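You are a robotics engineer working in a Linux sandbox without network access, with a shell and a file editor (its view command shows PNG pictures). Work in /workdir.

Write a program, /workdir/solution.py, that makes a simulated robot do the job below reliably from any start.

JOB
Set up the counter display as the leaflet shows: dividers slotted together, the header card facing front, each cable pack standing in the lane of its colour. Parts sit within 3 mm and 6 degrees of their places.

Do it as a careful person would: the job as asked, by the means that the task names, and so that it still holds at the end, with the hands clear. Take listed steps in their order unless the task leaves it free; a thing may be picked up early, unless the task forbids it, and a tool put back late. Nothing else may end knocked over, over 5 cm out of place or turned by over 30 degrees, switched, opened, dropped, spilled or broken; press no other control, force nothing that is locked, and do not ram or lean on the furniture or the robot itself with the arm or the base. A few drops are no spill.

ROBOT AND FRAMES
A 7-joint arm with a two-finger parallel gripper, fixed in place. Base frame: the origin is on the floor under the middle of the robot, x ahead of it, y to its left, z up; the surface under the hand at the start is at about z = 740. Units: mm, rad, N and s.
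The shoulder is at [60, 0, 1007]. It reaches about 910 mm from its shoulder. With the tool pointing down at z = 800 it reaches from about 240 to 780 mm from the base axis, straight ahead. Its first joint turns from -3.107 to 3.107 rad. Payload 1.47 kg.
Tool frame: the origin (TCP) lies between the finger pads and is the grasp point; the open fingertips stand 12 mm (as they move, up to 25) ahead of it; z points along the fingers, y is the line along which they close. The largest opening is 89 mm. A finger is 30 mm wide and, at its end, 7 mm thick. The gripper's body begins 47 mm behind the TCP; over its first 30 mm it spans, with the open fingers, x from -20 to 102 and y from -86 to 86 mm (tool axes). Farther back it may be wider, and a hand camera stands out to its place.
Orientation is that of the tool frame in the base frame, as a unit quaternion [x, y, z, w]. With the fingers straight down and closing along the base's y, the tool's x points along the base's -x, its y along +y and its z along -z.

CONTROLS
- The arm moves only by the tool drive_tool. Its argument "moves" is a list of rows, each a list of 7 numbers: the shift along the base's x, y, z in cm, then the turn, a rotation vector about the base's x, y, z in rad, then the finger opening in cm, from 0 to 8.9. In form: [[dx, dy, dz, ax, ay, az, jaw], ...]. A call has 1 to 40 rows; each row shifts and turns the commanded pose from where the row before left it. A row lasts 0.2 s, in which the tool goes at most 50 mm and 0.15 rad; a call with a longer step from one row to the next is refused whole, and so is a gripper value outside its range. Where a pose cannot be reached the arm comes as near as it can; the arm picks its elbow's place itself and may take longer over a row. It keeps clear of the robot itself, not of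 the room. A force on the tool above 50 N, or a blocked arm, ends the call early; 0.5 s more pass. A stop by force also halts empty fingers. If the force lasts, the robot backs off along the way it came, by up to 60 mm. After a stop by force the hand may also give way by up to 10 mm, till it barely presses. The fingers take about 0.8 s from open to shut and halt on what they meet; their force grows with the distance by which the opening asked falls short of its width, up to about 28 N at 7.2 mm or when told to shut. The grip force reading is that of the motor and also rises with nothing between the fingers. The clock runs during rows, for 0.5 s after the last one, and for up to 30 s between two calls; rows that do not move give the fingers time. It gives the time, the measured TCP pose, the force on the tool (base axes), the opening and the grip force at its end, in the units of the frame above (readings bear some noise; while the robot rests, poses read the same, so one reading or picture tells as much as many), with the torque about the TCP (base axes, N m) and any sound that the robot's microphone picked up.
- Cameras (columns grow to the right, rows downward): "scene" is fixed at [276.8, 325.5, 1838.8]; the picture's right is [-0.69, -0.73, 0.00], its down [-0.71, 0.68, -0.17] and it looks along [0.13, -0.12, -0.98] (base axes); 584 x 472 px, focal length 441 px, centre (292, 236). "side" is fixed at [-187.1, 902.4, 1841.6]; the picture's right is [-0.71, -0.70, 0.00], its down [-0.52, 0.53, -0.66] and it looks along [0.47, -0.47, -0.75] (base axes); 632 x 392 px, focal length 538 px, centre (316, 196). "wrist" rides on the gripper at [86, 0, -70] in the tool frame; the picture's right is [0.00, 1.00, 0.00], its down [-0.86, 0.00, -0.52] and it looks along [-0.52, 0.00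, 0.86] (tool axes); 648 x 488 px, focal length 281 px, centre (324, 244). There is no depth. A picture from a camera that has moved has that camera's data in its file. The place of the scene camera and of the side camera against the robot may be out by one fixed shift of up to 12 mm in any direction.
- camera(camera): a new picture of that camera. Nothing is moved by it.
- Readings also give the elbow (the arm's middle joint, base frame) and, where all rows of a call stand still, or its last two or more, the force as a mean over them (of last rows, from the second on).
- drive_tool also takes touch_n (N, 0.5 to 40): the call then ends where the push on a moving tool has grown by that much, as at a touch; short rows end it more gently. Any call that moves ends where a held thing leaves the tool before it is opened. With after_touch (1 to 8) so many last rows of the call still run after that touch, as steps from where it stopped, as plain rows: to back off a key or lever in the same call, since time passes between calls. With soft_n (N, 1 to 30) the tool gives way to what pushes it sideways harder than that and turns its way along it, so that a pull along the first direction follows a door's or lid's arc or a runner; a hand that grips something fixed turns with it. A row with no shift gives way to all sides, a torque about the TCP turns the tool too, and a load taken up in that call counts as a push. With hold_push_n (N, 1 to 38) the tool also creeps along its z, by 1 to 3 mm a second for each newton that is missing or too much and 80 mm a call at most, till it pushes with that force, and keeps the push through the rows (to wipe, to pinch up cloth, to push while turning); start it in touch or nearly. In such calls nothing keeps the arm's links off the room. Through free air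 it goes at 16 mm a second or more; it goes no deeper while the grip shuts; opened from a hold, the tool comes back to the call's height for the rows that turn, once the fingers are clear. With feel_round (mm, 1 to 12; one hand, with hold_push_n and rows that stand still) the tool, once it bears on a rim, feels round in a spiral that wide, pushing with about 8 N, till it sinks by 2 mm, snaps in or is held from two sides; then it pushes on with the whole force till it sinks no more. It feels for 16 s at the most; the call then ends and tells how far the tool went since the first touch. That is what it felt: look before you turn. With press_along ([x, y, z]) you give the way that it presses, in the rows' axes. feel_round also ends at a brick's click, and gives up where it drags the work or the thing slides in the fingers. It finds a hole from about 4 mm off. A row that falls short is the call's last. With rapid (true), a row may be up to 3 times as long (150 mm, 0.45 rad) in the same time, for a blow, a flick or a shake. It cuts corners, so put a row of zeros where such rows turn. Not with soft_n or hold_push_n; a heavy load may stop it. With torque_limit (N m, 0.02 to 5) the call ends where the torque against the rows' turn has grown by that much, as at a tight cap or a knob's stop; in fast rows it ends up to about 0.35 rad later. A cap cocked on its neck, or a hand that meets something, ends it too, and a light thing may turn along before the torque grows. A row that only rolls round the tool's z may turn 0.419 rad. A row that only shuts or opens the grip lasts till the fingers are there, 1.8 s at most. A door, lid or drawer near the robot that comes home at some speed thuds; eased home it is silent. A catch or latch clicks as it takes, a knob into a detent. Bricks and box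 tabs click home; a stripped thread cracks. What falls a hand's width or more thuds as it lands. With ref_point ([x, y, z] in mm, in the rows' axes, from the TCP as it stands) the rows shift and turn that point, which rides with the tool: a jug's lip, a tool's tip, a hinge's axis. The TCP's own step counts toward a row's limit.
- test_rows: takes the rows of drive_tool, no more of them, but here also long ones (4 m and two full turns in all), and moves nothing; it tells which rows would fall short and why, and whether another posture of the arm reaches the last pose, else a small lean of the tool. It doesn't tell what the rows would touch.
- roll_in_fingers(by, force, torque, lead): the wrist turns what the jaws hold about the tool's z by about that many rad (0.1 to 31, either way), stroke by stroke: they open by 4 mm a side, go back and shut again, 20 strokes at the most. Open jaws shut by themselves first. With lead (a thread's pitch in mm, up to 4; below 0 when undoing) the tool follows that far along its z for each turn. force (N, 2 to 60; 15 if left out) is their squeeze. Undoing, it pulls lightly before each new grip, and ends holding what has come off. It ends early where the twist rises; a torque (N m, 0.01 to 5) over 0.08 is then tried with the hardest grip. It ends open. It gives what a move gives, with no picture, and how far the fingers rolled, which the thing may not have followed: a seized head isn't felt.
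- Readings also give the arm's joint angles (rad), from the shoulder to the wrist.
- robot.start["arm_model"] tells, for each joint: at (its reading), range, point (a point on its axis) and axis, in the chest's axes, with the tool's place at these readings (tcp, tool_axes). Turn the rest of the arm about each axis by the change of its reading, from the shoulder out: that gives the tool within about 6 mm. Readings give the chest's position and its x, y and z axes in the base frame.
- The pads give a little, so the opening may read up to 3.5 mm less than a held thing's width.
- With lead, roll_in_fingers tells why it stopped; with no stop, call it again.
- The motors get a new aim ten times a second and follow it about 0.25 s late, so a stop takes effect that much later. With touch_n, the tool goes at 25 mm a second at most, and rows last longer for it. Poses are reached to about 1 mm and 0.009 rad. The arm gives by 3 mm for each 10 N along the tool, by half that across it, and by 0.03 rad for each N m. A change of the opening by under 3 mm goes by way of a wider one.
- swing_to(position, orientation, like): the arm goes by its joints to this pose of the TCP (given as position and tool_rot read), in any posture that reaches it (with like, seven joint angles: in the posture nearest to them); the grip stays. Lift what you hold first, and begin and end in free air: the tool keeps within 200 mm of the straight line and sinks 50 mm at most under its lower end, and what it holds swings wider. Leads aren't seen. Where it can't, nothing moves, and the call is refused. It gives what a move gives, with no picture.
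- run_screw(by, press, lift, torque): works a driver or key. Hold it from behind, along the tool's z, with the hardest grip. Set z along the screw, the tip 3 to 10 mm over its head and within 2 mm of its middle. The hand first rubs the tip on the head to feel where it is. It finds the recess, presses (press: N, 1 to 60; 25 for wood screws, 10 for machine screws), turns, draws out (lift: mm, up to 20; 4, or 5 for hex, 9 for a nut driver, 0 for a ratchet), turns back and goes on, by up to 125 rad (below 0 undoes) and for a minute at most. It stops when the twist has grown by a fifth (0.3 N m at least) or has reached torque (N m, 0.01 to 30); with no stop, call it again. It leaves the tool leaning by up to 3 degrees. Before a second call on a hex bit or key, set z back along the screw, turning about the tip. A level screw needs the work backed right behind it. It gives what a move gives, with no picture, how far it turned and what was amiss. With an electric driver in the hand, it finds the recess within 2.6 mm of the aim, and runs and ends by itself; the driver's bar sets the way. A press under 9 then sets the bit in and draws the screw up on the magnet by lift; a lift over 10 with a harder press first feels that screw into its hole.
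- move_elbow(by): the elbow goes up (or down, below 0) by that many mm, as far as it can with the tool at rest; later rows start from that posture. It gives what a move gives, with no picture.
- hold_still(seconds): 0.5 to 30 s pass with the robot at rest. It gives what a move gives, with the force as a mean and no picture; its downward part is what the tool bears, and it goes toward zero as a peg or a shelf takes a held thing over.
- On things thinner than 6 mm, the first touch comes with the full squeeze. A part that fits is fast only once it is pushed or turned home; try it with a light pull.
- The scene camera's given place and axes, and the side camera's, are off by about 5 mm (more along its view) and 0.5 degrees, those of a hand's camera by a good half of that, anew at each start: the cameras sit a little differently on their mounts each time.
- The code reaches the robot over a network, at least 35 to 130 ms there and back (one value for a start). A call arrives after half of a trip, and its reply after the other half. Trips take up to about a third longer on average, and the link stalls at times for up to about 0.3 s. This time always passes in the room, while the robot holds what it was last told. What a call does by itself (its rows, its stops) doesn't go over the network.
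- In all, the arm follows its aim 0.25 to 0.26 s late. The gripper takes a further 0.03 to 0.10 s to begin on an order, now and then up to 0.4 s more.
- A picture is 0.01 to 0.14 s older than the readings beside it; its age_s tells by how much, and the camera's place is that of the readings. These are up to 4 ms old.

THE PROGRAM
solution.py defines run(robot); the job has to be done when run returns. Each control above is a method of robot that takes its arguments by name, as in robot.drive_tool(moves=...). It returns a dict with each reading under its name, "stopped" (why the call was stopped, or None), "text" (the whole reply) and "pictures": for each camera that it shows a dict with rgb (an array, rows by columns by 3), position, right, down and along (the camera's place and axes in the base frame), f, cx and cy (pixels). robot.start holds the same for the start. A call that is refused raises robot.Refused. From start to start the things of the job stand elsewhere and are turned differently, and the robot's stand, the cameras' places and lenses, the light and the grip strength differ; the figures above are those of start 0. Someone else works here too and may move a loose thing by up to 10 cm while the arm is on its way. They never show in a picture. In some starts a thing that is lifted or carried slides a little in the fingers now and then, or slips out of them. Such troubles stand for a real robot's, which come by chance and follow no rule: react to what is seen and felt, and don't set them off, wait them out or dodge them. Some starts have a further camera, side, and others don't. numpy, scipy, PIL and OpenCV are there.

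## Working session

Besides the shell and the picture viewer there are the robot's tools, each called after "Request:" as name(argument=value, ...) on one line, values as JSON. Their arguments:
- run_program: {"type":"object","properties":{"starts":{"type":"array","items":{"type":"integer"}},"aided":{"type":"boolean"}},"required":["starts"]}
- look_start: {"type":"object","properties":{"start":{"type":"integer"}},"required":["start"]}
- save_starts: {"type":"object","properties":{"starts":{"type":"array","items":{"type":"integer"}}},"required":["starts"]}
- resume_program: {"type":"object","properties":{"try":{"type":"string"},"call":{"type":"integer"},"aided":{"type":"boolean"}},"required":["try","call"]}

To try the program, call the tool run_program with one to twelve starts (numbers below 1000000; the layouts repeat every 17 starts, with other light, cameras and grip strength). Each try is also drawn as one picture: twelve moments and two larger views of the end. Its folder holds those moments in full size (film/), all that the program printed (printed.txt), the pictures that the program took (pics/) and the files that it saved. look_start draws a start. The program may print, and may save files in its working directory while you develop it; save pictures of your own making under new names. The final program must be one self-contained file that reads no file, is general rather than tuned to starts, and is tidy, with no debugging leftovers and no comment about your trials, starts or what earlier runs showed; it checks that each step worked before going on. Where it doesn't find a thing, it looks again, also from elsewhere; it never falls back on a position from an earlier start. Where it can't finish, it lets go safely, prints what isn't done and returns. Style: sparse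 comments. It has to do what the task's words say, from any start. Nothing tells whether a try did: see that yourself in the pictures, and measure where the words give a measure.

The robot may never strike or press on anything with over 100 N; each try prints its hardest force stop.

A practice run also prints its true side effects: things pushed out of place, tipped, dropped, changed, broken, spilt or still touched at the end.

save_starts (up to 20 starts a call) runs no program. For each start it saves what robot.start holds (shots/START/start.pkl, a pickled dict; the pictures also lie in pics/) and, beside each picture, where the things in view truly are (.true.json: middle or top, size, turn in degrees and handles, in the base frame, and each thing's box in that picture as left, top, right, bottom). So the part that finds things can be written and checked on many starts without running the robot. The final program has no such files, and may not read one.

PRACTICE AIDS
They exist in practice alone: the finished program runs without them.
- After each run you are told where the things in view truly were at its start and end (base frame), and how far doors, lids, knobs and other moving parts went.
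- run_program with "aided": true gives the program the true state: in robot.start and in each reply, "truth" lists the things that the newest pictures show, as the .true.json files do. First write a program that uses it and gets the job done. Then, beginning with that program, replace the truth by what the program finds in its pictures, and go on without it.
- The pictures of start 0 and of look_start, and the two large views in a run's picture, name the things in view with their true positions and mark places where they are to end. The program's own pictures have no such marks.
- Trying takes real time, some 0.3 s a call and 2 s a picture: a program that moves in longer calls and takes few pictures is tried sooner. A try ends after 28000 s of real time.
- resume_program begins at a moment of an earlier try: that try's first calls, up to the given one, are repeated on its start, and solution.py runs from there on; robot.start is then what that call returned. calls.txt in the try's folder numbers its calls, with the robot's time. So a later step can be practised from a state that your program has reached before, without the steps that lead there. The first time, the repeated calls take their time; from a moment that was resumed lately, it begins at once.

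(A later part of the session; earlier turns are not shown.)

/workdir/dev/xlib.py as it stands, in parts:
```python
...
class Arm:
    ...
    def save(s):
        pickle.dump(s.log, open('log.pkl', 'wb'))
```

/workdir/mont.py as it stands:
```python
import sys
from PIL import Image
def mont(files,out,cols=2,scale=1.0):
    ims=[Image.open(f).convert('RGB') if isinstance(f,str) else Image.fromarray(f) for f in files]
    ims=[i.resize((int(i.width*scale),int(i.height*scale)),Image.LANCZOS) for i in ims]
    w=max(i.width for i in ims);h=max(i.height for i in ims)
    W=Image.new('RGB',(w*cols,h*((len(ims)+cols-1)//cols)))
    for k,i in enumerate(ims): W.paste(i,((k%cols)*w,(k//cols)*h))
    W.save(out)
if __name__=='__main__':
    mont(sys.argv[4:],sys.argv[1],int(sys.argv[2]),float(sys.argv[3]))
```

```bash
cd /workdir; head -22 runs/004_start4/printed.txt | cut -c1-1500; ls runs/004_start4/pics/*.png | xargs -n1 basename | tr '\n' ' '; cd runs/004_start4/pics; F=($(ls *_wrist.png)); python3 /workdir/mont.py /tmp/m.png 3 1.0 ${F[@]:2:9}
```

```text
[388.0, 252.0, 1075.1] [0.0, 1.0, 0.0, 0.0]
[388.0, 252.0, 1075.1] [0.0, 1.0, 0.0, 0.0]
[388.0, 252.0, 1075.1] [0.0, 1.0, 0.0, 0.0]
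[388.0, 252.0, 1075.1] [0.0, 1.0, 0.0, 0.0]
[388.0, 252.0, 1075.1] [0.0, 1.0, 0.0, 0.0]
[389.3, 252.6, 1075.0] [-0.004, 1.0, 0.0, 0.0]
[389.2, 252.6, 1075.0] [-0.004, 1.0, 0.0, 0.0]
[389.3, 252.6, 1075.0] [-0.004, 1.0, 0.0, 0.0]
[389.3, 252.6, 1075.0] [-0.004, 1.0, 0.0, 0.0]
[389.3, 252.6, 1075.0] [-0.004, 1.0, 0.0, 0.0]
[389.3, 252.6, 1075.0] [-0.004, 1.0, 0.0, 0.0]
[389.4, 252.6, 1076.0] [-0.004, 1.0, 0.0, 0.0]
[388.3, 253.1, 1076.1] [-0.004, 1.0, 0.0, 0.0]
[388.2, 253.1, 1076.1] [0.0, 1.0, 0.0, 0.0]
[388.0, 251.7, 1074.8] [0.0, 1.0, 0.0, 0.0]
{'stopped': None, 'text': 'would fall short: row 1 (row 1: the arm is stretched; short by 237.0 mm and 0.0 rad; no clear posture reaches the last pose from here)', 'would fall short': 'row 1 (row 1: the arm is stretched; short by 237.0 mm and 0.0 rad; no clear posture reaches the last pose from here)', 'truth': [{'name': 'display stand', 'centre': [308.0, 522.0, 769.0], 'size': [248.0, 100.0, 58.0], 'yaw': -151.0, 'tilt': 0, 'foot_top_z': [740.0, 798.0]}, {'name': 'long divider', 'centre': [127.0, 735.0, 770.0], 'size': [239.0, 3.0, 52.0], 'yaw': -45.0, 'tilt': 0, 'foot_top_z': [744.0, 796.0]}, {'name': 'short divider', 'centre': [50.0, 742.0, 770.0], 'size': [83.0, 3.0, 52.0], 'yaw': -45.0, 'tilt': 0, 'foot_top_z': [744.0, 796.0]}, {'name': 'short divider', 'centre': [134.0, 658.0, 770.0], 'size': [83.0, 3.0, 52.0], 'yaw': -45.0, 'tilt': 0, 'foot_top_z': [744.0, 796.0]}, {'name': 'short divider', 'centre': [163.0, 771.0, 770.0], 'size': [83.0, 3.0, 52.0], 'yaw': -45.0, 'tilt': 0, 'foot_top_z': [744.0, 796.0]}, {'name': 'header card', 'centre': [586.0, 374.0, 831.0], 'size': [239.0, 3.0, 175.0], 'yaw': -45.0, 'tilt': 1, 'foot_top_z': [744.0, 919.0]}, {'name': 'red cable pack', 'centre': [425.0, 342.0, 791.0], 'size': [48.0, 30.0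, 102.0], 'yaw': 52.0, 'tilt': 0, 'foot_top_z': [740.0, 842.0]}, {'name': 'red cable pack', 'centre': [431.0, 168.0, 791.0], 'size': [48.0, 30.0, 102.0], 'yaw': -47.0, 'tilt': 0, 'foot_top_z': [740.0, 842.0]}, {'name': 'yellow cable pack', 'centre': [3
{'stopped': None, 'text': 'would fall short: row 1 (row 1: joint 1, 7 at its end (1 is at the shoulder); short by 3.0 mm and 0.314 rad; another posture of the arm reaches the last pose)', 'would fall short': 'row 1 (row 1: joint 1, 7 at its end (1 is at the shoulder); short by 3.0 mm and 0.314 rad; another posture of the arm reaches the last pose)', 'truth': [{'name': 'display stand', 'centre': [308.0, 522.0, 769.0], 'size': [248.0, 100.0, 58.0], 'yaw': -151.0, 'tilt': 0, 'foot_top_z': [740.0, 798.0]}, {'name': 'long divider', 'centre': [127.0, 735.0, 770.0], 'size': [239.0, 3.0, 52.0], 'yaw': -45.0, 'tilt': 0, 'foot_top_z': [744.0, 796.0]}, {'name': 'short divider', 'centre': [50.0, 742.0, 770.0], 'size': [83.0, 3.0, 52.0], 'yaw': -45.0, 'tilt': 0, 'foot_top_z': [744.0, 796.0]}, {'name': 'short divider', 'centre': [134.0, 658.0, 770.0], 'size': [83.0, 3.0, 52.0], 'yaw': -45.0, 'tilt': 0, 'foot_top_z': [744.0, 796.0]}, {'name': 'short divider', 'centre': [163.0, 771.0, 770.0], 'size': [83.0, 3.0, 52.0], 'yaw': -45.0, 'tilt': 0, 'foot_top_z': [744.0, 796.0]}, {'name': 'header card', 'centre': [586.0, 374.0, 831.0], 'size': [239.0, 3.0, 175.0], 'yaw': -45.0, 'tilt': 1, 'foot_top_z': [744.0, 919.0]}, {'name': 'red cable pack', 'centre': [425.0, 342.0, 791.0], 'size': [48.0, 30.0, 102.0], 'yaw': 52.0, 'tilt': 0, 'foot_top_z': [740.0, 842.0]}, {'name': 'red cable pack', 'centre': [431.0, 168.0, 791.0], 'size': [48.0, 30.0, 102.0], 'yaw': -47.0, 'tilt': 0, 'foot_top_z': [740.0, 842
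{'stopped': None, 'text': 'every row is in reach', 'every row is in reach': '', 'truth': [{'name': 'display stand', 'centre': [308.0, 522.0, 769.0], 'size': [248.0, 100.0, 58.0], 'yaw': -151.0, 'tilt': 0, 'foot_top_z': [740.0, 798.0]}, {'name': 'long divider', 'centre': [127.0, 735.0, 770.0], 'size': [239.0, 3.0, 52.0], 'yaw': -45.0, 'tilt': 0, 'foot_top_z': [744.0, 796.0]}, {'name': 'short divider', 'centre': [50.0, 742.0, 770.0], 'size': [83.0, 3.0, 52.0], 'yaw': -45.0, 'tilt': 0, 'foot_top_z': [744.0, 796.0]}, {'name': 'short divider', 'centre': [134.0, 658.0, 770.0], 'size': [83.0, 3.0, 52.0], 'yaw': -45.0, 'tilt': 0, 'foot_top_z': [744.0, 796.0]}, {'name': 'short divider', 'centre': [163.0, 771.0, 770.0], 'size': [83.0, 3.0, 52.0], 'yaw': -45.0, 'tilt': 0, 'foot_top_z': [744.0, 796.0]}, {'name': 'header card', 'centre': [586.0, 374.0, 831.0], 'size': [239.0, 3.0, 175.0], 'yaw': -45.0, 'tilt': 1, 'foot_top_z': [744.0, 919.0]}, {'name': 'red cable pack', 'centre': [425.0, 342.0, 791.0], 'size': [48.0, 30.0, 102.0], 'yaw': 52.0, 'tilt': 0, 'foot_top_z': [740.0, 842.0]}, {'name': 'red cable pack', 'centre': [431.0, 168.0, 791.0], 'size': [48.0, 30.0, 102.0], 'yaw': -47.0, 'tilt': 0, 'foot_top_z': [740.0, 842.0]}, {'name': 'yellow cable pack', 'centre': [369.0, 294.0, 791.0], 'size': [48.0, 30.0, 102.0], 'yaw': -4.0, 'tilt': 0, 'foot_top_z': [740.0, 842.0]}, {'name': 'yellow cable pack', 'centre': [581.0, 162.0, 791.0], 'size': [48.0, 30.0, 102.0], 'yaw': -12.0, 'tilt': 0, 'f
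{'stopped': None, 'text': 'taken', 'taken': '', 'truth': [{'name': 'display stand', 'centre': [308.0, 522.0, 769.0], 'size': [248.0, 100.0, 58.0], 'yaw': -151.0, 'tilt': 0, 'foot_top_z': [740.0, 798.0]}, {'name': 'long divider', 'centre': [127.0, 735.0, 770.0], 'size': [239.0, 3.0, 52.0], 'yaw': -45.0, 'tilt': 0, 'foot_top_z': [744.0, 796.0]}, {'name': 'short divider', 'centre': [50.0, 742.0, 770.0], 'size': [83.0, 3.0, 52.0], 'yaw': -45.0, 'tilt': 0, 'foot_top_z': [744.0, 796.0]}, {'name': 'short divider', 'centre': [134.0, 658.0, 770.0], 'size': [83.0, 3.0, 52.0], 'yaw': -45.0, 'tilt': 0, 'foot_top_z': [744.0, 796.0]}, {'name': 'short divider', 'centre': [163.0, 771.0, 770.0], 'size': [83.0, 3.0, 52.0], 'yaw': -45.0, 'tilt': 0, 'foot_top_z': [744.0, 796.0]}, {'name': 'header card', 'centre': [586.0, 374.0, 831.0], 'size': [239.0, 3.0, 175.0], 'yaw': -45.0, 'tilt': 1, 'foot_top_z': [744.0, 919.0]}, {'name': 'red cable pack', 'centre': [425.0, 342.0, 791.0], 'size': [48.0, 30.0, 102.0], 'yaw': 52.0, 'tilt': 0, 'foot_top_z': [740.0, 842.0]}, {'name': 'red cable pack', 'centre': [431.0, 168.0, 791.0], 'size': [48.0, 30.0, 102.0], 'yaw': -47.0, 'tilt': 0, 'foot_top_z': [740.0, 842.0]}, {'name': 'yellow cable pack', 'centre': [369.0, 294.0, 791.0], 'size': [48.0, 30.0, 102.0], 'yaw': -4.0, 'tilt': 0, 'foot_top_z': [740.0, 842.0]}, {'name': 'yellow cable pack', 'centre': [581.0, 162.0, 791.0], 'size': [48.0, 30.0, 102.0], 'yaw': -12.0, 'tilt': 0, 'foot_top_z': [740.0, 842.0]}, {'n
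{'position': array([ 303.2,  252.6, 1144.9]), 'right': array([-2.e-04,  1.e+00, -2.e-04]), 'down': array([8.558e-01, 3.000e-04, 5.174e-01]), 'along': array([ 5.174e-01, -2.000e-04, -8.558e-01]), 'f': 280.7, 'cx': 324.0, 'cy': 244.0, 'age_s': 0.087}
[326.1 489.4 935.6] err [ 1.5  0.9 -0.7] [-0.0013  0.002  -0.0041] None [0.812, 0.197, 0.113, 1.998, 0.665, 0.829, -1.583] [-0.1, -0.3, -0.2] 88.7
[290.7 553.3 896.1] err [-1.1 -0.9  0.7] [-0.0015  0.0023  0.0029] None [1.169, 0.529, 0.033, 1.515, -0.072, 1.143, -0.852] [-0.2, 0.4, -0.4] 88.7
000_scene.png 000_side.png 000_wrist.png 021_wrist.png 023_wrist.png 026_wrist.png 028_wrist.png 030_wrist.png 033_wrist.png 035_wrist.png 037_wrist.png 040_wrist.png 042_wrist.png 045_wrist.png 047_wrist.png 049_wrist.png 052_wrist.png 054_wrist.png 056_wrist.png 059_wrist.png 063_wrist.png 065_wrist.png 068_wrist.png 
```

View /tmp/m.png

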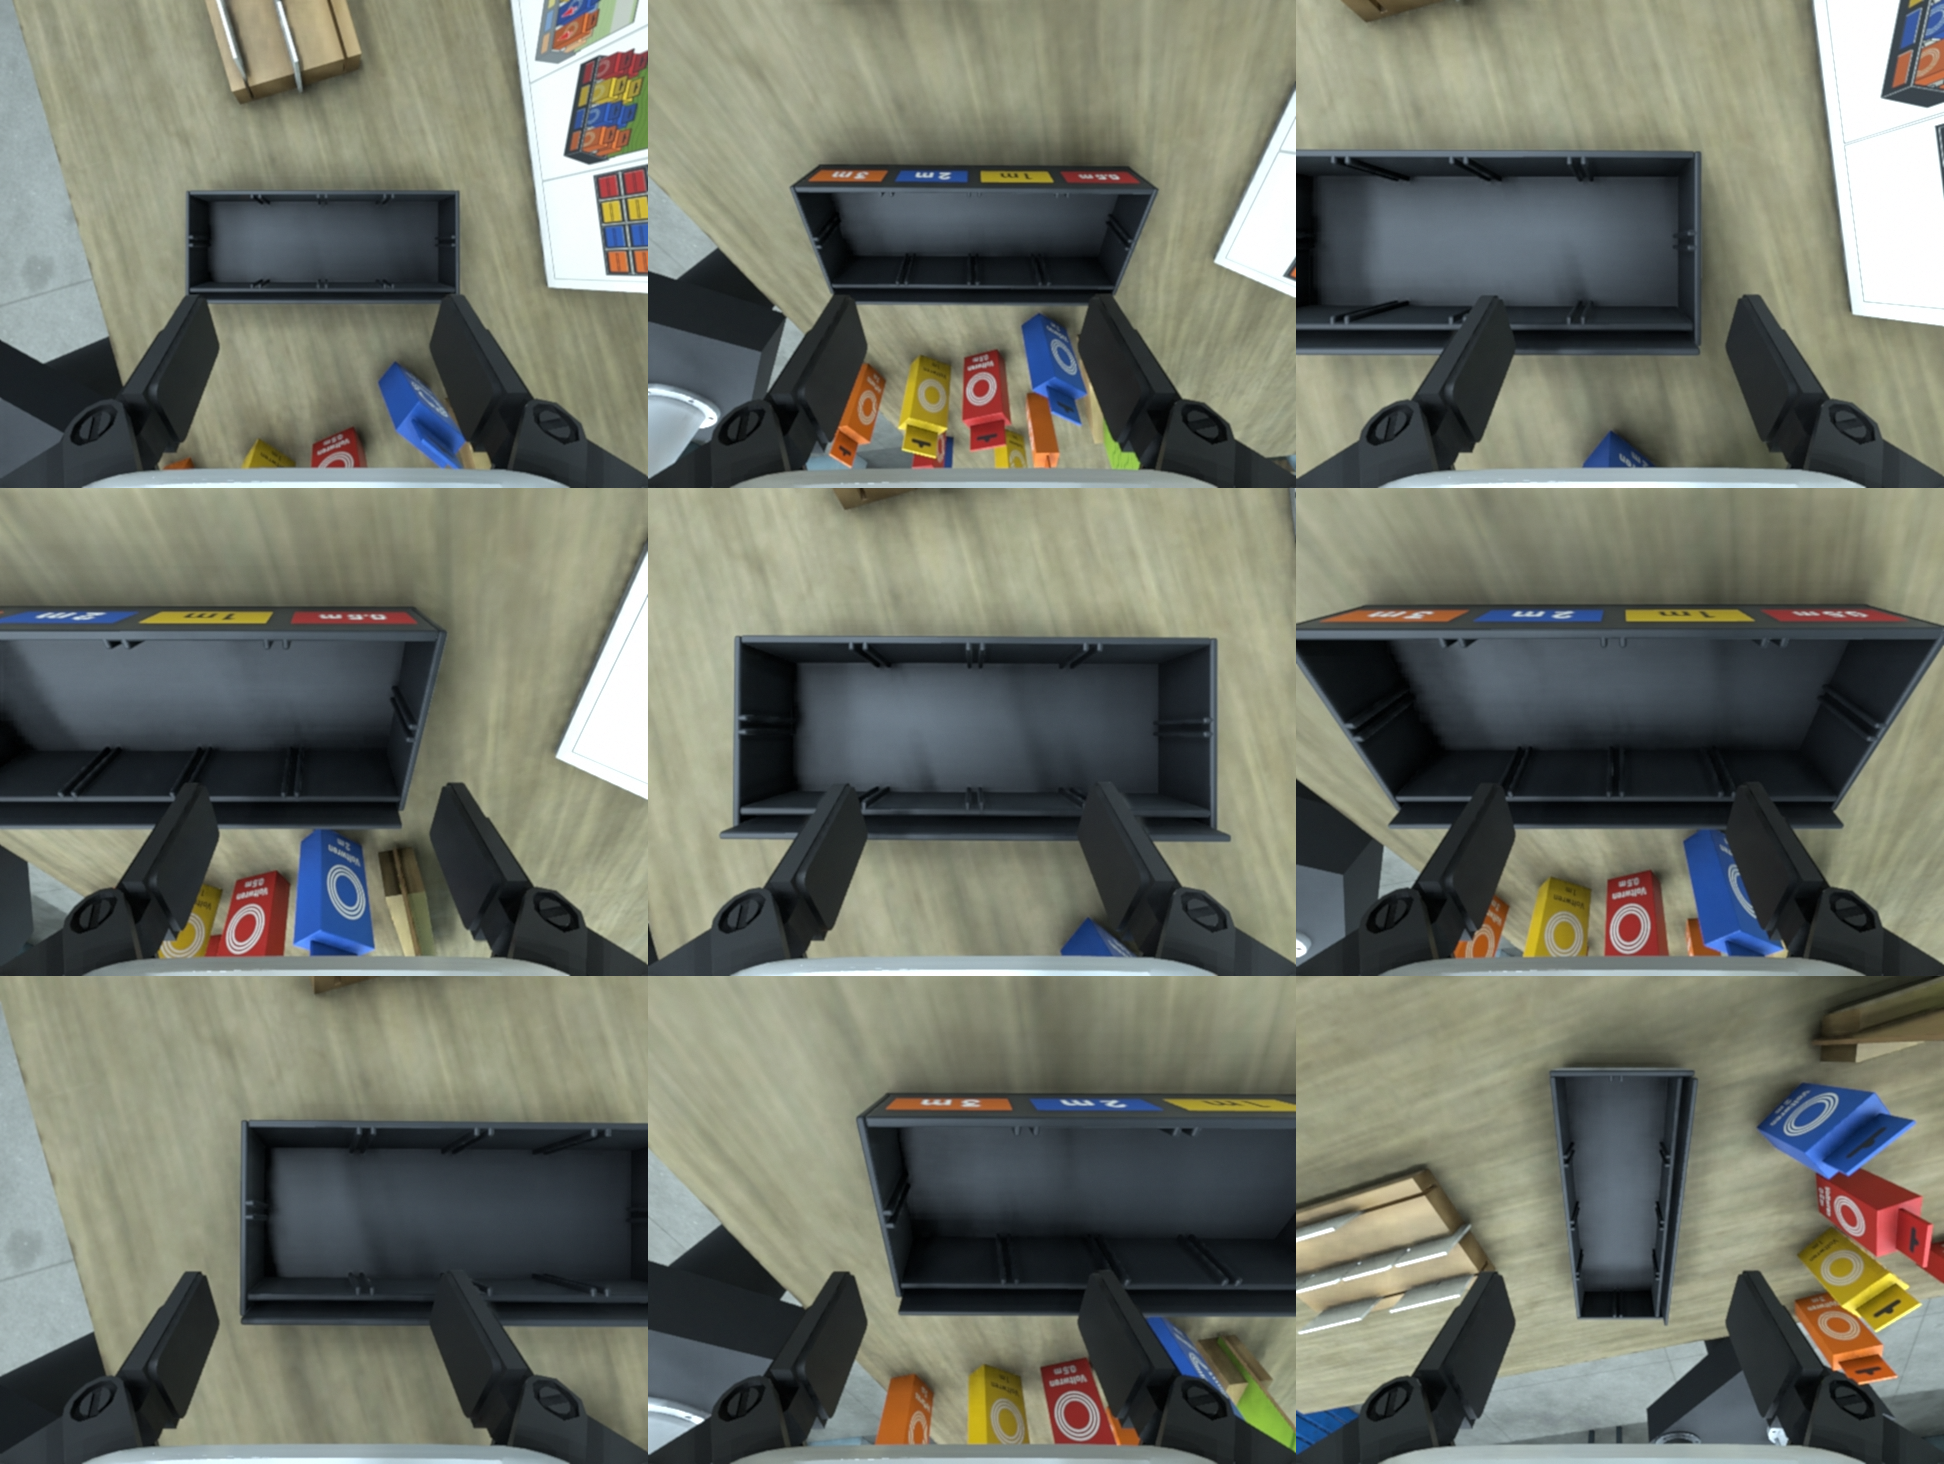

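```bash
cd /workdir/runs/004_start4/pics; F=($(ls *_wrist.png)); python3 /workdir/mont.py /tmp/m.png 3 1.0 ${F[@]:11:3} ${F[@]:15:6}
```

```text
(no output)
```

View /tmp/m.png

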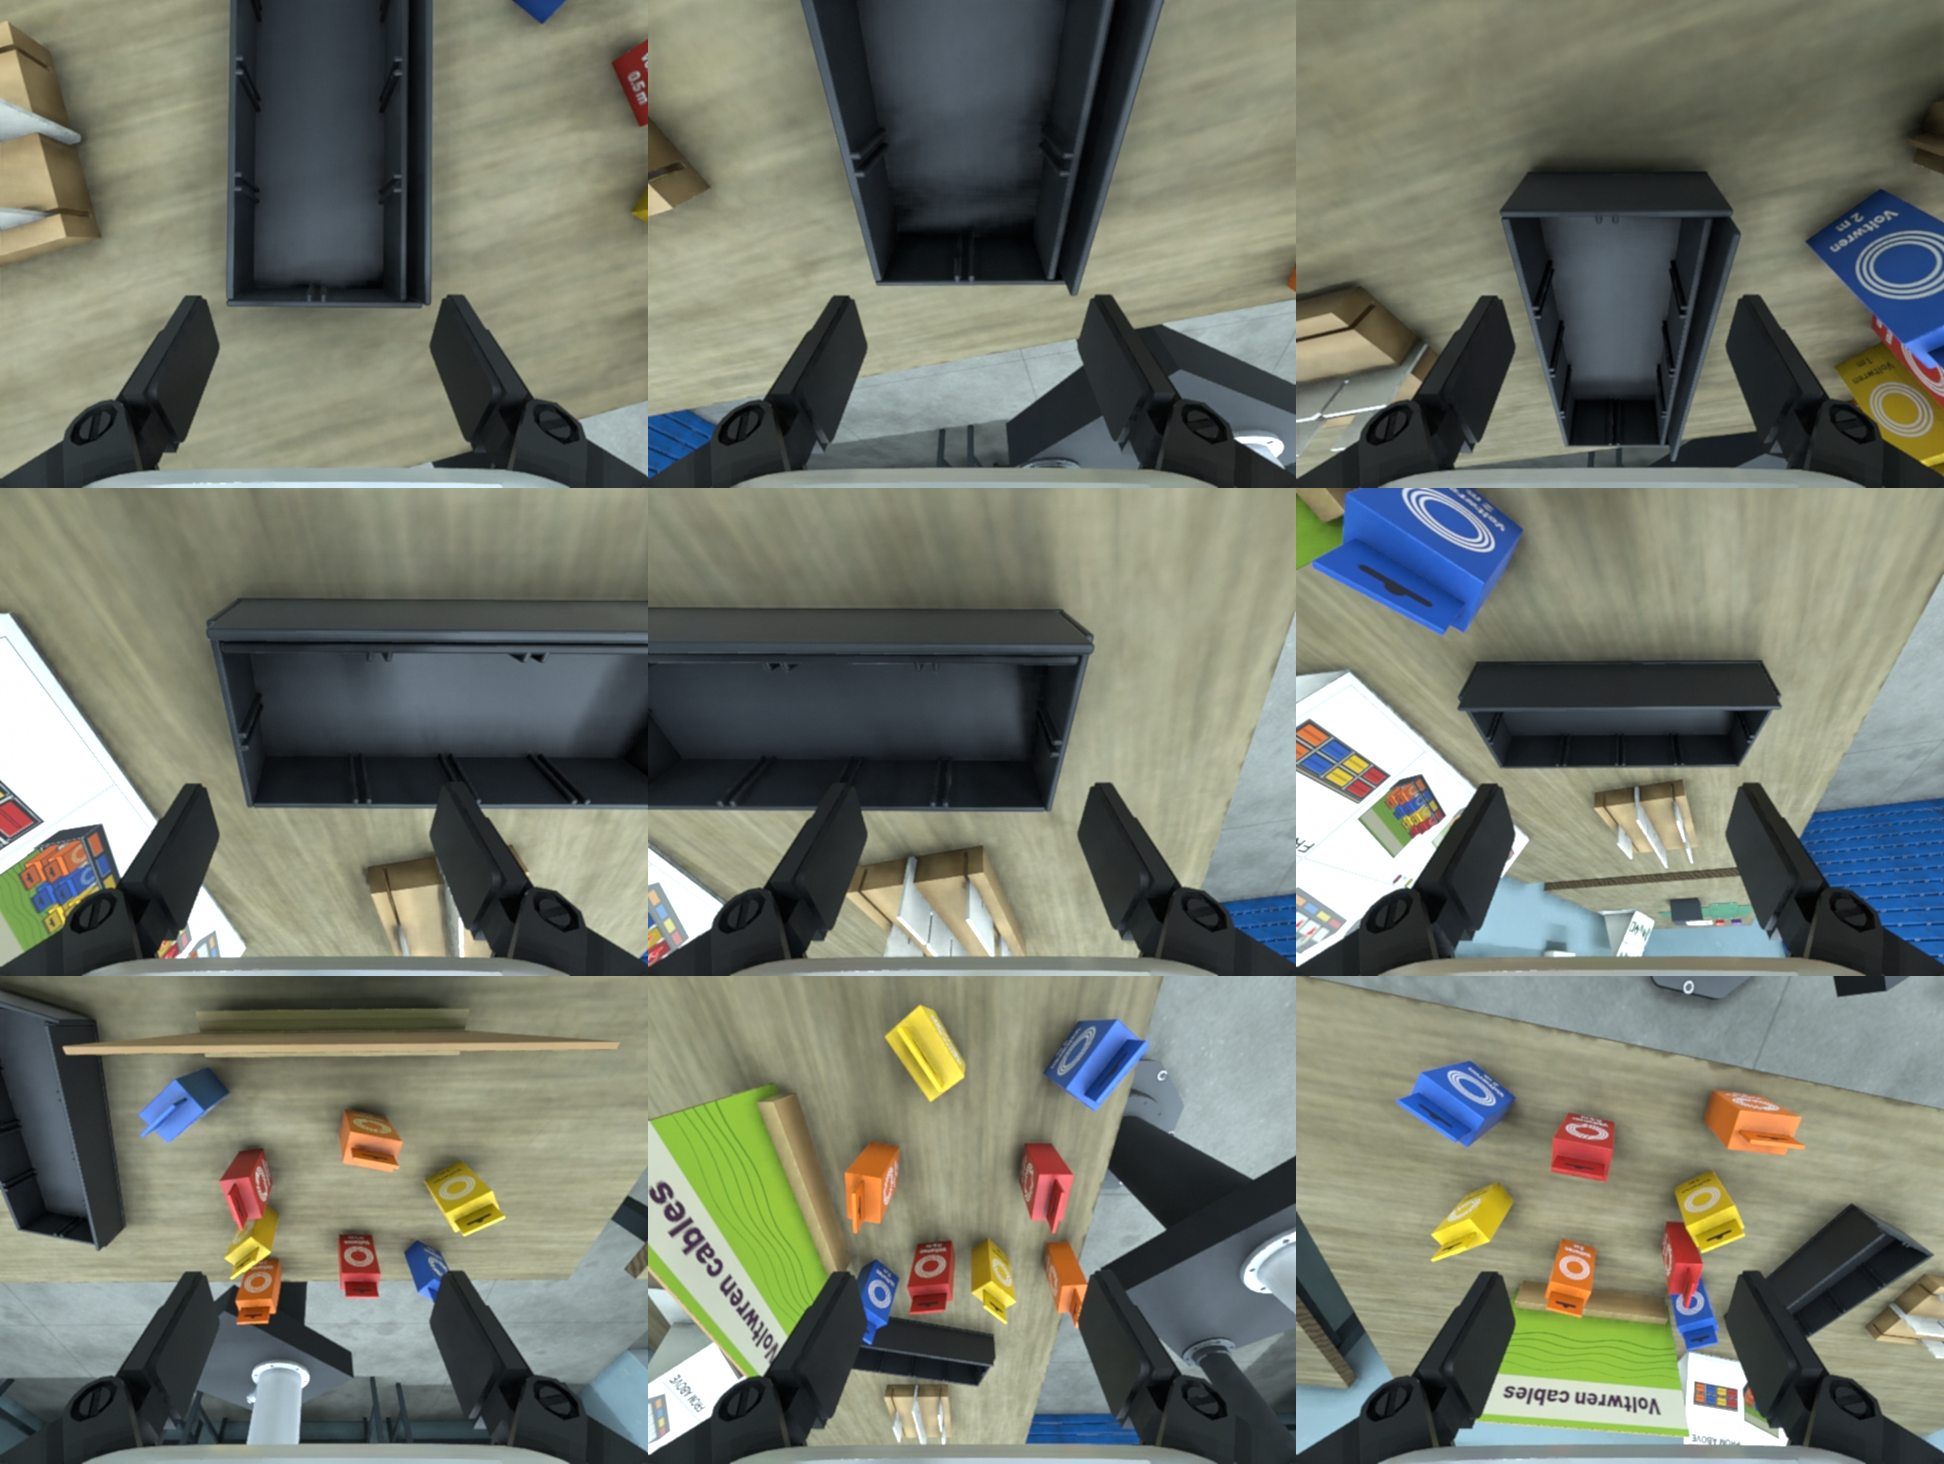

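```bash
cd /workdir
cat > dev/meas.py <<'E'
import numpy as np, pickle, cv2
from scipy.spatial.transform import Rotation as Rot
from scipy.optimize import least_squares
from scipy.ndimage import map_coordinates, gaussian_filter1d
L=pickle.load(open('/workdir/runs/004_start4/log.pkl','rb'))
P=[r['pictures']['wrist'] for r in L][1:17]
def cam(p,cal):
    R=np.array([p['right'],p['down'],p['along']]).T
    u,_,vt=np.linalg.svd(R);R=u@vt
    return np.array(p['position'])+R@cal[:3], R@Rot.from_rotvec(cal[3:6]).as_matrix(), p['f']*(1+cal[6]), cal[7]
def proj(p,cal,X):
    C,R,f,k=cam(p,cal);q=(X-C)@R
    n=q[...,:2]/q[...,2:]
    n=n*(1+k*(n**2).sum(-1,keepdims=True))
    return n*f+[p['cx']-.5,p['cy']-.5]
def W(pose,X):
    c,s=np.cos(pose[2]),np.sin(pose[2])
    return X@np.array([[c,s,0],[-s,c,0],[0,0,1]])+[pose[0],pose[1],740]
def edges(g):
    hx,hy,h1,h2,z0=g
    E=[((-hx,-hy,h1),(hx,-hy,h1)),((-hx,-hy,z0),(hx,-hy,z0)),((-hx,hy,h2),(hx,hy,h2)),((-hx,hy,z0),(hx,hy,z0))]
    for s in(-1,1):
        E+=[((s*hx,-hy,h1),(s*hx,hy-10,h1)),((s*hx,-hy,z0),(s*hx,hy,z0)),((s*hx,-hy,z0),(s*hx,-hy,h1)),((s*hx,hy,z0),(s*hx,hy,h2))]
    return np.array(E,float)
def unpack(x): return x[:3],x[3:11],x[11:16],x[16]
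x=np.r_[308,522,np.radians(-151),np.zeros(8),124,50,48,58,0,0]
if __name__=='__main__':
  for it,rng in enumerate((10,6,4,3,2,2)):
    pose,cal,g,b=unpack(x);E=edges(g);obs=[]
    for ip,p in enumerate(P):
        im=p['rgb'].astype(float).mean(2)
        hull=cv2.convexHull(proj(p,cal,W(pose,E.reshape(-1,3))).astype(np.float32))
        cen=hull.mean(0)[0]
        for ie,e in enumerate(E):
            t=np.linspace(.05,.95,int(np.linalg.norm(e[1]-e[0])/4))[:,None]
            uv=proj(p,cal,W(pose,e[0]+t*(e[1]-e[0])))
            d=uv[-1]-uv[0];d/=np.linalg.norm(d);n=np.array([d[1],-d[0]])
            if n@(uv.mean(0)-cen)<0:n=-n
            for k in range(len(t)):
                if cv2.pointPolygonTest(hull,tuple(map(float,uv[k])),True)>.7: continue
                if not(12<uv[k,0]<636 and 12<uv[k,1]<440):continue
                s=np.arange(-rng-3,rng+3.01,.25);q=uv[k]+s[:,None]*n
                pr=map_coordinates(im,[q[:,1],q[:,0]],order=1)
                if pr[-1]<75: continue
                gr=gaussian_filter1d(pr,3,order=1);j=np.argmax(gr[12:-12])+12
                if gr[j]<2 or j in(12,len(s)-13):continue
                o=.5*(gr[j-1]-gr[j+1])/(gr[j-1]-2*gr[j]+gr[j+1])
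                obs.append((ip,ie,t[k,0],*(q[j]+o*.25*n),*n))
    obs=np.array(obs)
    def res(x):
        pose,cal,g,b=unpack(x);E=edges(g);e=E[obs[:,1].astype(int)]
        X=W(pose,e[:,0]+obs[:,2:3]*(e[:,1]-e[:,0]));r=np.zeros(len(obs))
        for ip,p in enumerate(P):
            m=obs[:,0]==ip
            r[m]=((obs[m,3:5]-proj(p,cal,X[m]))*obs[m,5:7]).sum(1)-b
        return np.r_[r,cal[:3]/5,g[4]*10]
    sol=least_squares(res,x,loss='soft_l1',f_scale=.3,x_scale='jac');x=sol.x
    print(len(obs),np.median(abs(sol.fun)),np.round(x,4))
  for ip in range(len(P)):
    m=obs[:,0]==ip;print(ip,[ (int(e),round(float(np.median(sol.fun[:len(obs)][m&(obs[:,1]==e)])),2)) for e in np.unique(obs[m,1])])
  np.save('/tmp/x.npy',x)
E
python3 dev/meas.py
```

```text
1734 1.3534941360963901 [ 3.096971e+02  5.224052e+02 -2.643000e+00  1.756000e-01 -1.945000e+00
  1.805650e+01 -6.400000e-03 -3.800000e-03  6.400000e-03 -4.640000e-02
  1.100000e-03  1.200582e+02  4.523660e+01  4.363390e+01  5.329800e+01
 -2.453900e+00  1.282700e+00]
1637 1.2046690761095786 [ 3.098835e+02  5.226765e+02 -2.646700e+00 -2.832000e-01 -3.038800e+00
  2.500410e+01 -9.400000e-03 -3.400000e-03  9.000000e-03 -7.400000e-02
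 -1.000000e-04  1.193637e+02  4.274050e+01  4.089230e+01  5.113100e+01
 -4.114100e+00  4.618700e+00]
701 0.29817155073658963 [ 3.095294e+02  5.230259e+02 -2.647300e+00 -7.387000e-01 -1.164700e+00
  1.629490e+01  1.500000e-03 -1.000000e-03  1.040000e-02 -4.560000e-02
 -1.900000e-03  1.198795e+02  4.376790e+01  4.051970e+01  5.221240e+01
 -5.385300e+00  2.572400e+00]
597 0.221336649474269 [ 3.094461e+02  5.223637e+02 -2.647800e+00 -1.001000e-01 -5.637000e-01
  2.078560e+01  1.400000e-03 -1.600000e-03  1.040000e-02 -5.460000e-02
  2.300000e-03  1.168301e+02  4.181440e+01  3.983810e+01  5.124320e+01
 -2.426400e+00  4.579400e+00]
78 0.23279400630457814 [ 3.0998500e+02  5.2095290e+02 -2.6466000e+00 -1.1213000e+00
 -2.9640000e-01  1.8868100e+01  7.1000000e-03  6.0000000e-04
  8.1000000e-03 -4.8900000e-02  1.0000000e-04  1.1725020e+02
  4.4423000e+01  3.8138000e+01  1.2558422e+03  6.0000000e-04
  1.7540000e-01]
171 0.4969812781174182 [ 3.0995500e+02  5.2036500e+02 -2.6432000e+00 -2.1937000e+00
 -6.7730000e-01  1.9052400e+01  6.9000000e-03  6.0000000e-03
  5.0000000e-03 -4.3900000e-02 -1.7600000e-02  1.1671370e+02
  4.3902700e+01  3.9566900e+01 -1.3215248e+03 -0.0000000e+00
  5.6040000e-01]
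0 [(4, -0.3), (7, -0.54), (8, -0.78), (11, 0.36)]
1 [(4, 0.35), (7, -0.09), (8, -0.89), (11, 0.58)]
2 [(0, -0.61), (7, 1.85)]
3 [(4, 0.09)]
4 [(0, 1.83), (4, -0.76), (8, 0.24)]
5 [(4, 0.38), (8, -0.03)]
6 [(0, 0.26), (8, -0.64), (11, -0.41)]
7 [(8, -1.84)]
8 [(0, -0.12), (7, 0.33)]
9 [(0, 1.92), (11, -0.3)]
10 []
11 [(0, -0.29), (7, 0.81)]
12 [(0, 0.66), (4, -1.28), (7, -1.38), (8, -0.62)]
13 [(0, -2.45)]
14 []
15 [(4, 0.15), (7, 0.78), (8, -0.01), (11, 0.13)]
```

```bash
cd /workdir; cat > /tmp/o.py <<'E'
import sys; sys.path.insert(0,'/workdir/dev'); sys.path.insert(0,'/workdir')
from meas import *
from mont import mont
if len(sys.argv)>1: x=np.load('/tmp/x.npy')
pose,cal,g,b=unpack(x);E=edges(g);out=[]
for i in (4,5,10,13):
    p=P[i];im=cv2.resize(p['rgb'],None,fx=1.5,fy=1.5,interpolation=cv2.INTER_CUBIC)
    for e in E:
        uv=(proj(p,cal,W(pose,e))+.5)*1.5-.5
        cv2.line(im,tuple((uv[0]*16).astype(int)),tuple((uv[1]*16).astype(int)),(255,0,0),1,cv2.LINE_AA,4)
    out.append(im[:600])
mont(out,'/tmp/m.png',2)
E
python3 /tmp/o.py
```

```text
(no output)
```

View /tmp/m.png

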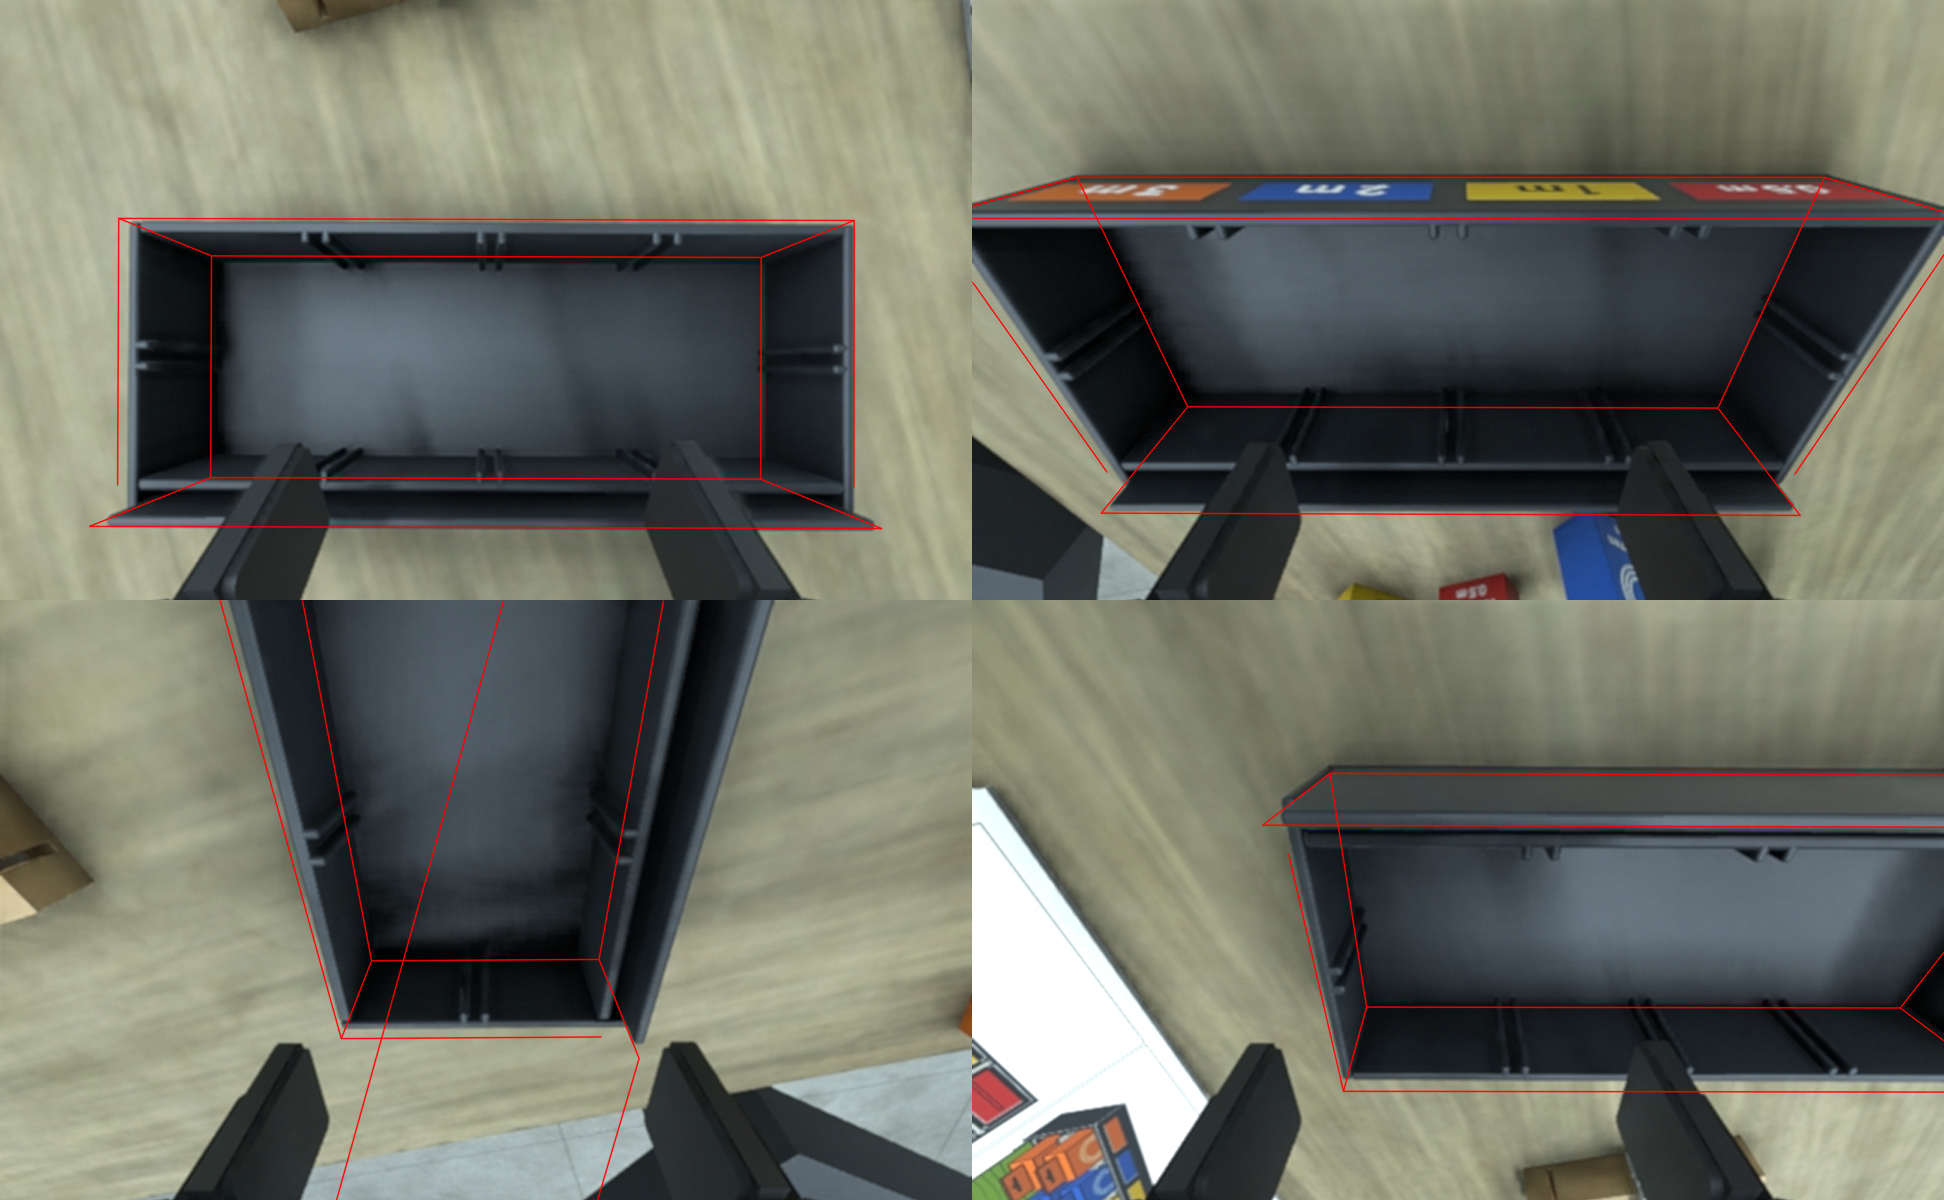

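```bash
cd /workdir; python3 - <<'E'
s=open('dev/meas.py').read()
s=s.replace("124,50,48,58,0,0]","124,50,44,58,0,0]")
s=s.replace("""        hull=cv2.convexHull(proj(p,cal,W(pose,E.reshape(-1,3))).astype(np.float32))
""","""        C,R,_,_=cam(p,cal)
        allp=W(pose,(E[:,:1]+np.linspace(0,1,30)[None,:,None]*(E[:,1:]-E[:,:1])).reshape(-1,3));allp=allp[(allp-C)@R[:,2]>20]
        hull=cv2.convexHull(proj(p,cal,allp).astype(np.float32))
""")
s=s.replace("""            uv=proj(p,cal,W(pose,e[0]+t*(e[1]-e[0])))
""","""            t=t[(W(pose,e[0]+t*(e[1]-e[0]))-C)@R[:,2]>20]
            if len(t)<3: continue
            uv=proj(p,cal,W(pose,e[0]+t*(e[1]-e[0])))
""")
s=s.replace("""                if cv2.pointPolygonTest(hull,tuple(map(float,uv[k])),True)>.7: continue
""","""                if inside(p,cal,pose,g,uv[k]+n*1.5) or not inside(p,cal,pose,g,uv[k]-n*1.5): continue
                if uv[k,1]>285 and abs(uv[k,0]-324)>95: continue
""")
s=s.replace("def unpack","""def inside(p,cal,pose,g,uv):
    C,R,f,k=cam(p,cal);d=R@np.r_[(uv-[p['cx']-.5,p['cy']-.5])/f,1]
    M=Rot.from_euler('z',pose[2]).as_matrix();o=(C-[pose[0],pose[1],740])@M;d=d@M
    hx,hy,h1,h2,z0=g
    for lo,hi in(((-hx,-hy,z0),(hx,hy,h1)),((-hx,hy-3,z0),(hx,hy,h2))):
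        a=(np.array(lo)-o)/d;b=(np.array(hi)-o)/d
        if np.minimum(a,b).max()<np.maximum(a,b).min():return True
    return False
def unpack""")
s=s.replace("np.r_[r,cal[:3]/5,g[4]*10]","np.r_[r,cal[:3]/5,g[4]*10,(cal[6:]*(1e5 if it<4 else 100)),b*(100 if it<3 else 1)]")
s=s.replace("loss='soft_l1',f_scale=.3,","loss=lambda z:rho(z,len(obs)),")
s=s.replace("if __name__","""def rho(z,n):
    c=.09;t=1+z/c;o=np.array([2*c*(t**.5-1),t**-.5,-.5*t**-1.5/c]);o[0,n:]=z[n:];o[1,n:]=1;o[2,n:]=0;return o
np.set_printoptions(suppress=True,linewidth=200)
if __name__""")
open('dev/meas.py','w').write(s)
E
python3 dev/meas.py
```

```text
1982 1.8009191496707246 [309.2924 521.9052  -2.6459  -0.4642  -1.2424   8.52    -0.002   -0.0007   0.011   -0.      -0.     120.4358  47.2584  39.9155  53.5696  -0.214   -0.0003]
1864 1.6044372873767454 [309.153  521.9924  -2.6455  -0.8553  -1.5479   9.6654  -0.0033   0.001    0.0106  -0.      -0.     120.3749  46.9689  39.09    53.293   -0.2386   0.    ]
1705 0.9374458236712053 [308.8027 521.9804  -2.6438  -1.223   -2.2594  11.0253  -0.0073   0.002    0.0072  -0.      -0.     120.074   46.4683  38.0084  53.3199  -0.2089  -0.0007]
1522 0.6018872777355226 [308.8274 522.1138  -2.6418  -0.7643  -2.6083  12.3841  -0.0108   0.0014   0.0053  -0.      -0.     119.5327  45.8149  37.4489  54.2454  -0.1476  -0.1665]
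1319 0.4532805877385813 [308.9313 522.2509  -2.6402  -0.6583  -2.5241  13.3973  -0.0116   0.0017   0.0037  -0.0074  -0.0044 119.5155  45.4426  37.7482  54.8327  -0.0571   0.2757]
1288 0.40236495960719815 [308.9306 522.2834  -2.6391  -0.5765  -2.6462  13.0894  -0.0125   0.0014   0.0026  -0.0089  -0.0048 119.6855  45.5783  37.7386  54.8615  -0.048    0.2734]
0 [(0, -0.74), (2, 0.06), (4, -0.14), (6, 0.02), (8, -0.96), (10, 0.39)]
1 [(1, 0.86), (2, -0.12), (4, -1.33), (6, -0.38), (8, 0.09), (10, -0.12)]
2 [(0, -2.13), (4, 0.68)]
3 [(1, 0.0), (2, -0.1), (4, 0.05), (6, 0.68)]
4 [(0, 0.41), (2, 0.69), (8, 1.46)]
5 [(2, -1.44), (4, 0.58), (6, 1.4), (8, -0.7), (10, 0.47)]
6 [(0, -0.17), (2, 0.18), (8, 0.69)]
7 [(1, -0.1), (2, 0.5), (8, 0.14), (10, 0.57)]
8 [(0, 0.01), (2, -0.04), (6, -1.81), (7, -1.05), (10, 0.57)]
9 [(0, 0.08), (2, -0.59), (8, -1.31), (10, -0.62)]
10 [(0, -0.97), (2, 0.47), (8, 0.46)]
11 [(0, -0.34), (2, -0.9), (7, 0.68)]
12 [(0, 1.69), (3, 0.34), (4, -0.5), (7, 0.01), (8, 0.61), (11, 0.28)]
13 [(0, 1.35), (4, -1.01), (7, 0.44)]
14 [(0, 1.73), (3, -0.43), (8, -0.08), (11, -0.28)]
15 [(3, -0.03), (4, 1.8), (7, 0.51), (8, -1.51), (11, -0.63)]
```

```bash
cd /workdir; sed -i 's/(4,5,10,13)/(2,5,12,14)/' /tmp/o.py; python3 /tmp/o.py 1
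```

```text
(no output)
```

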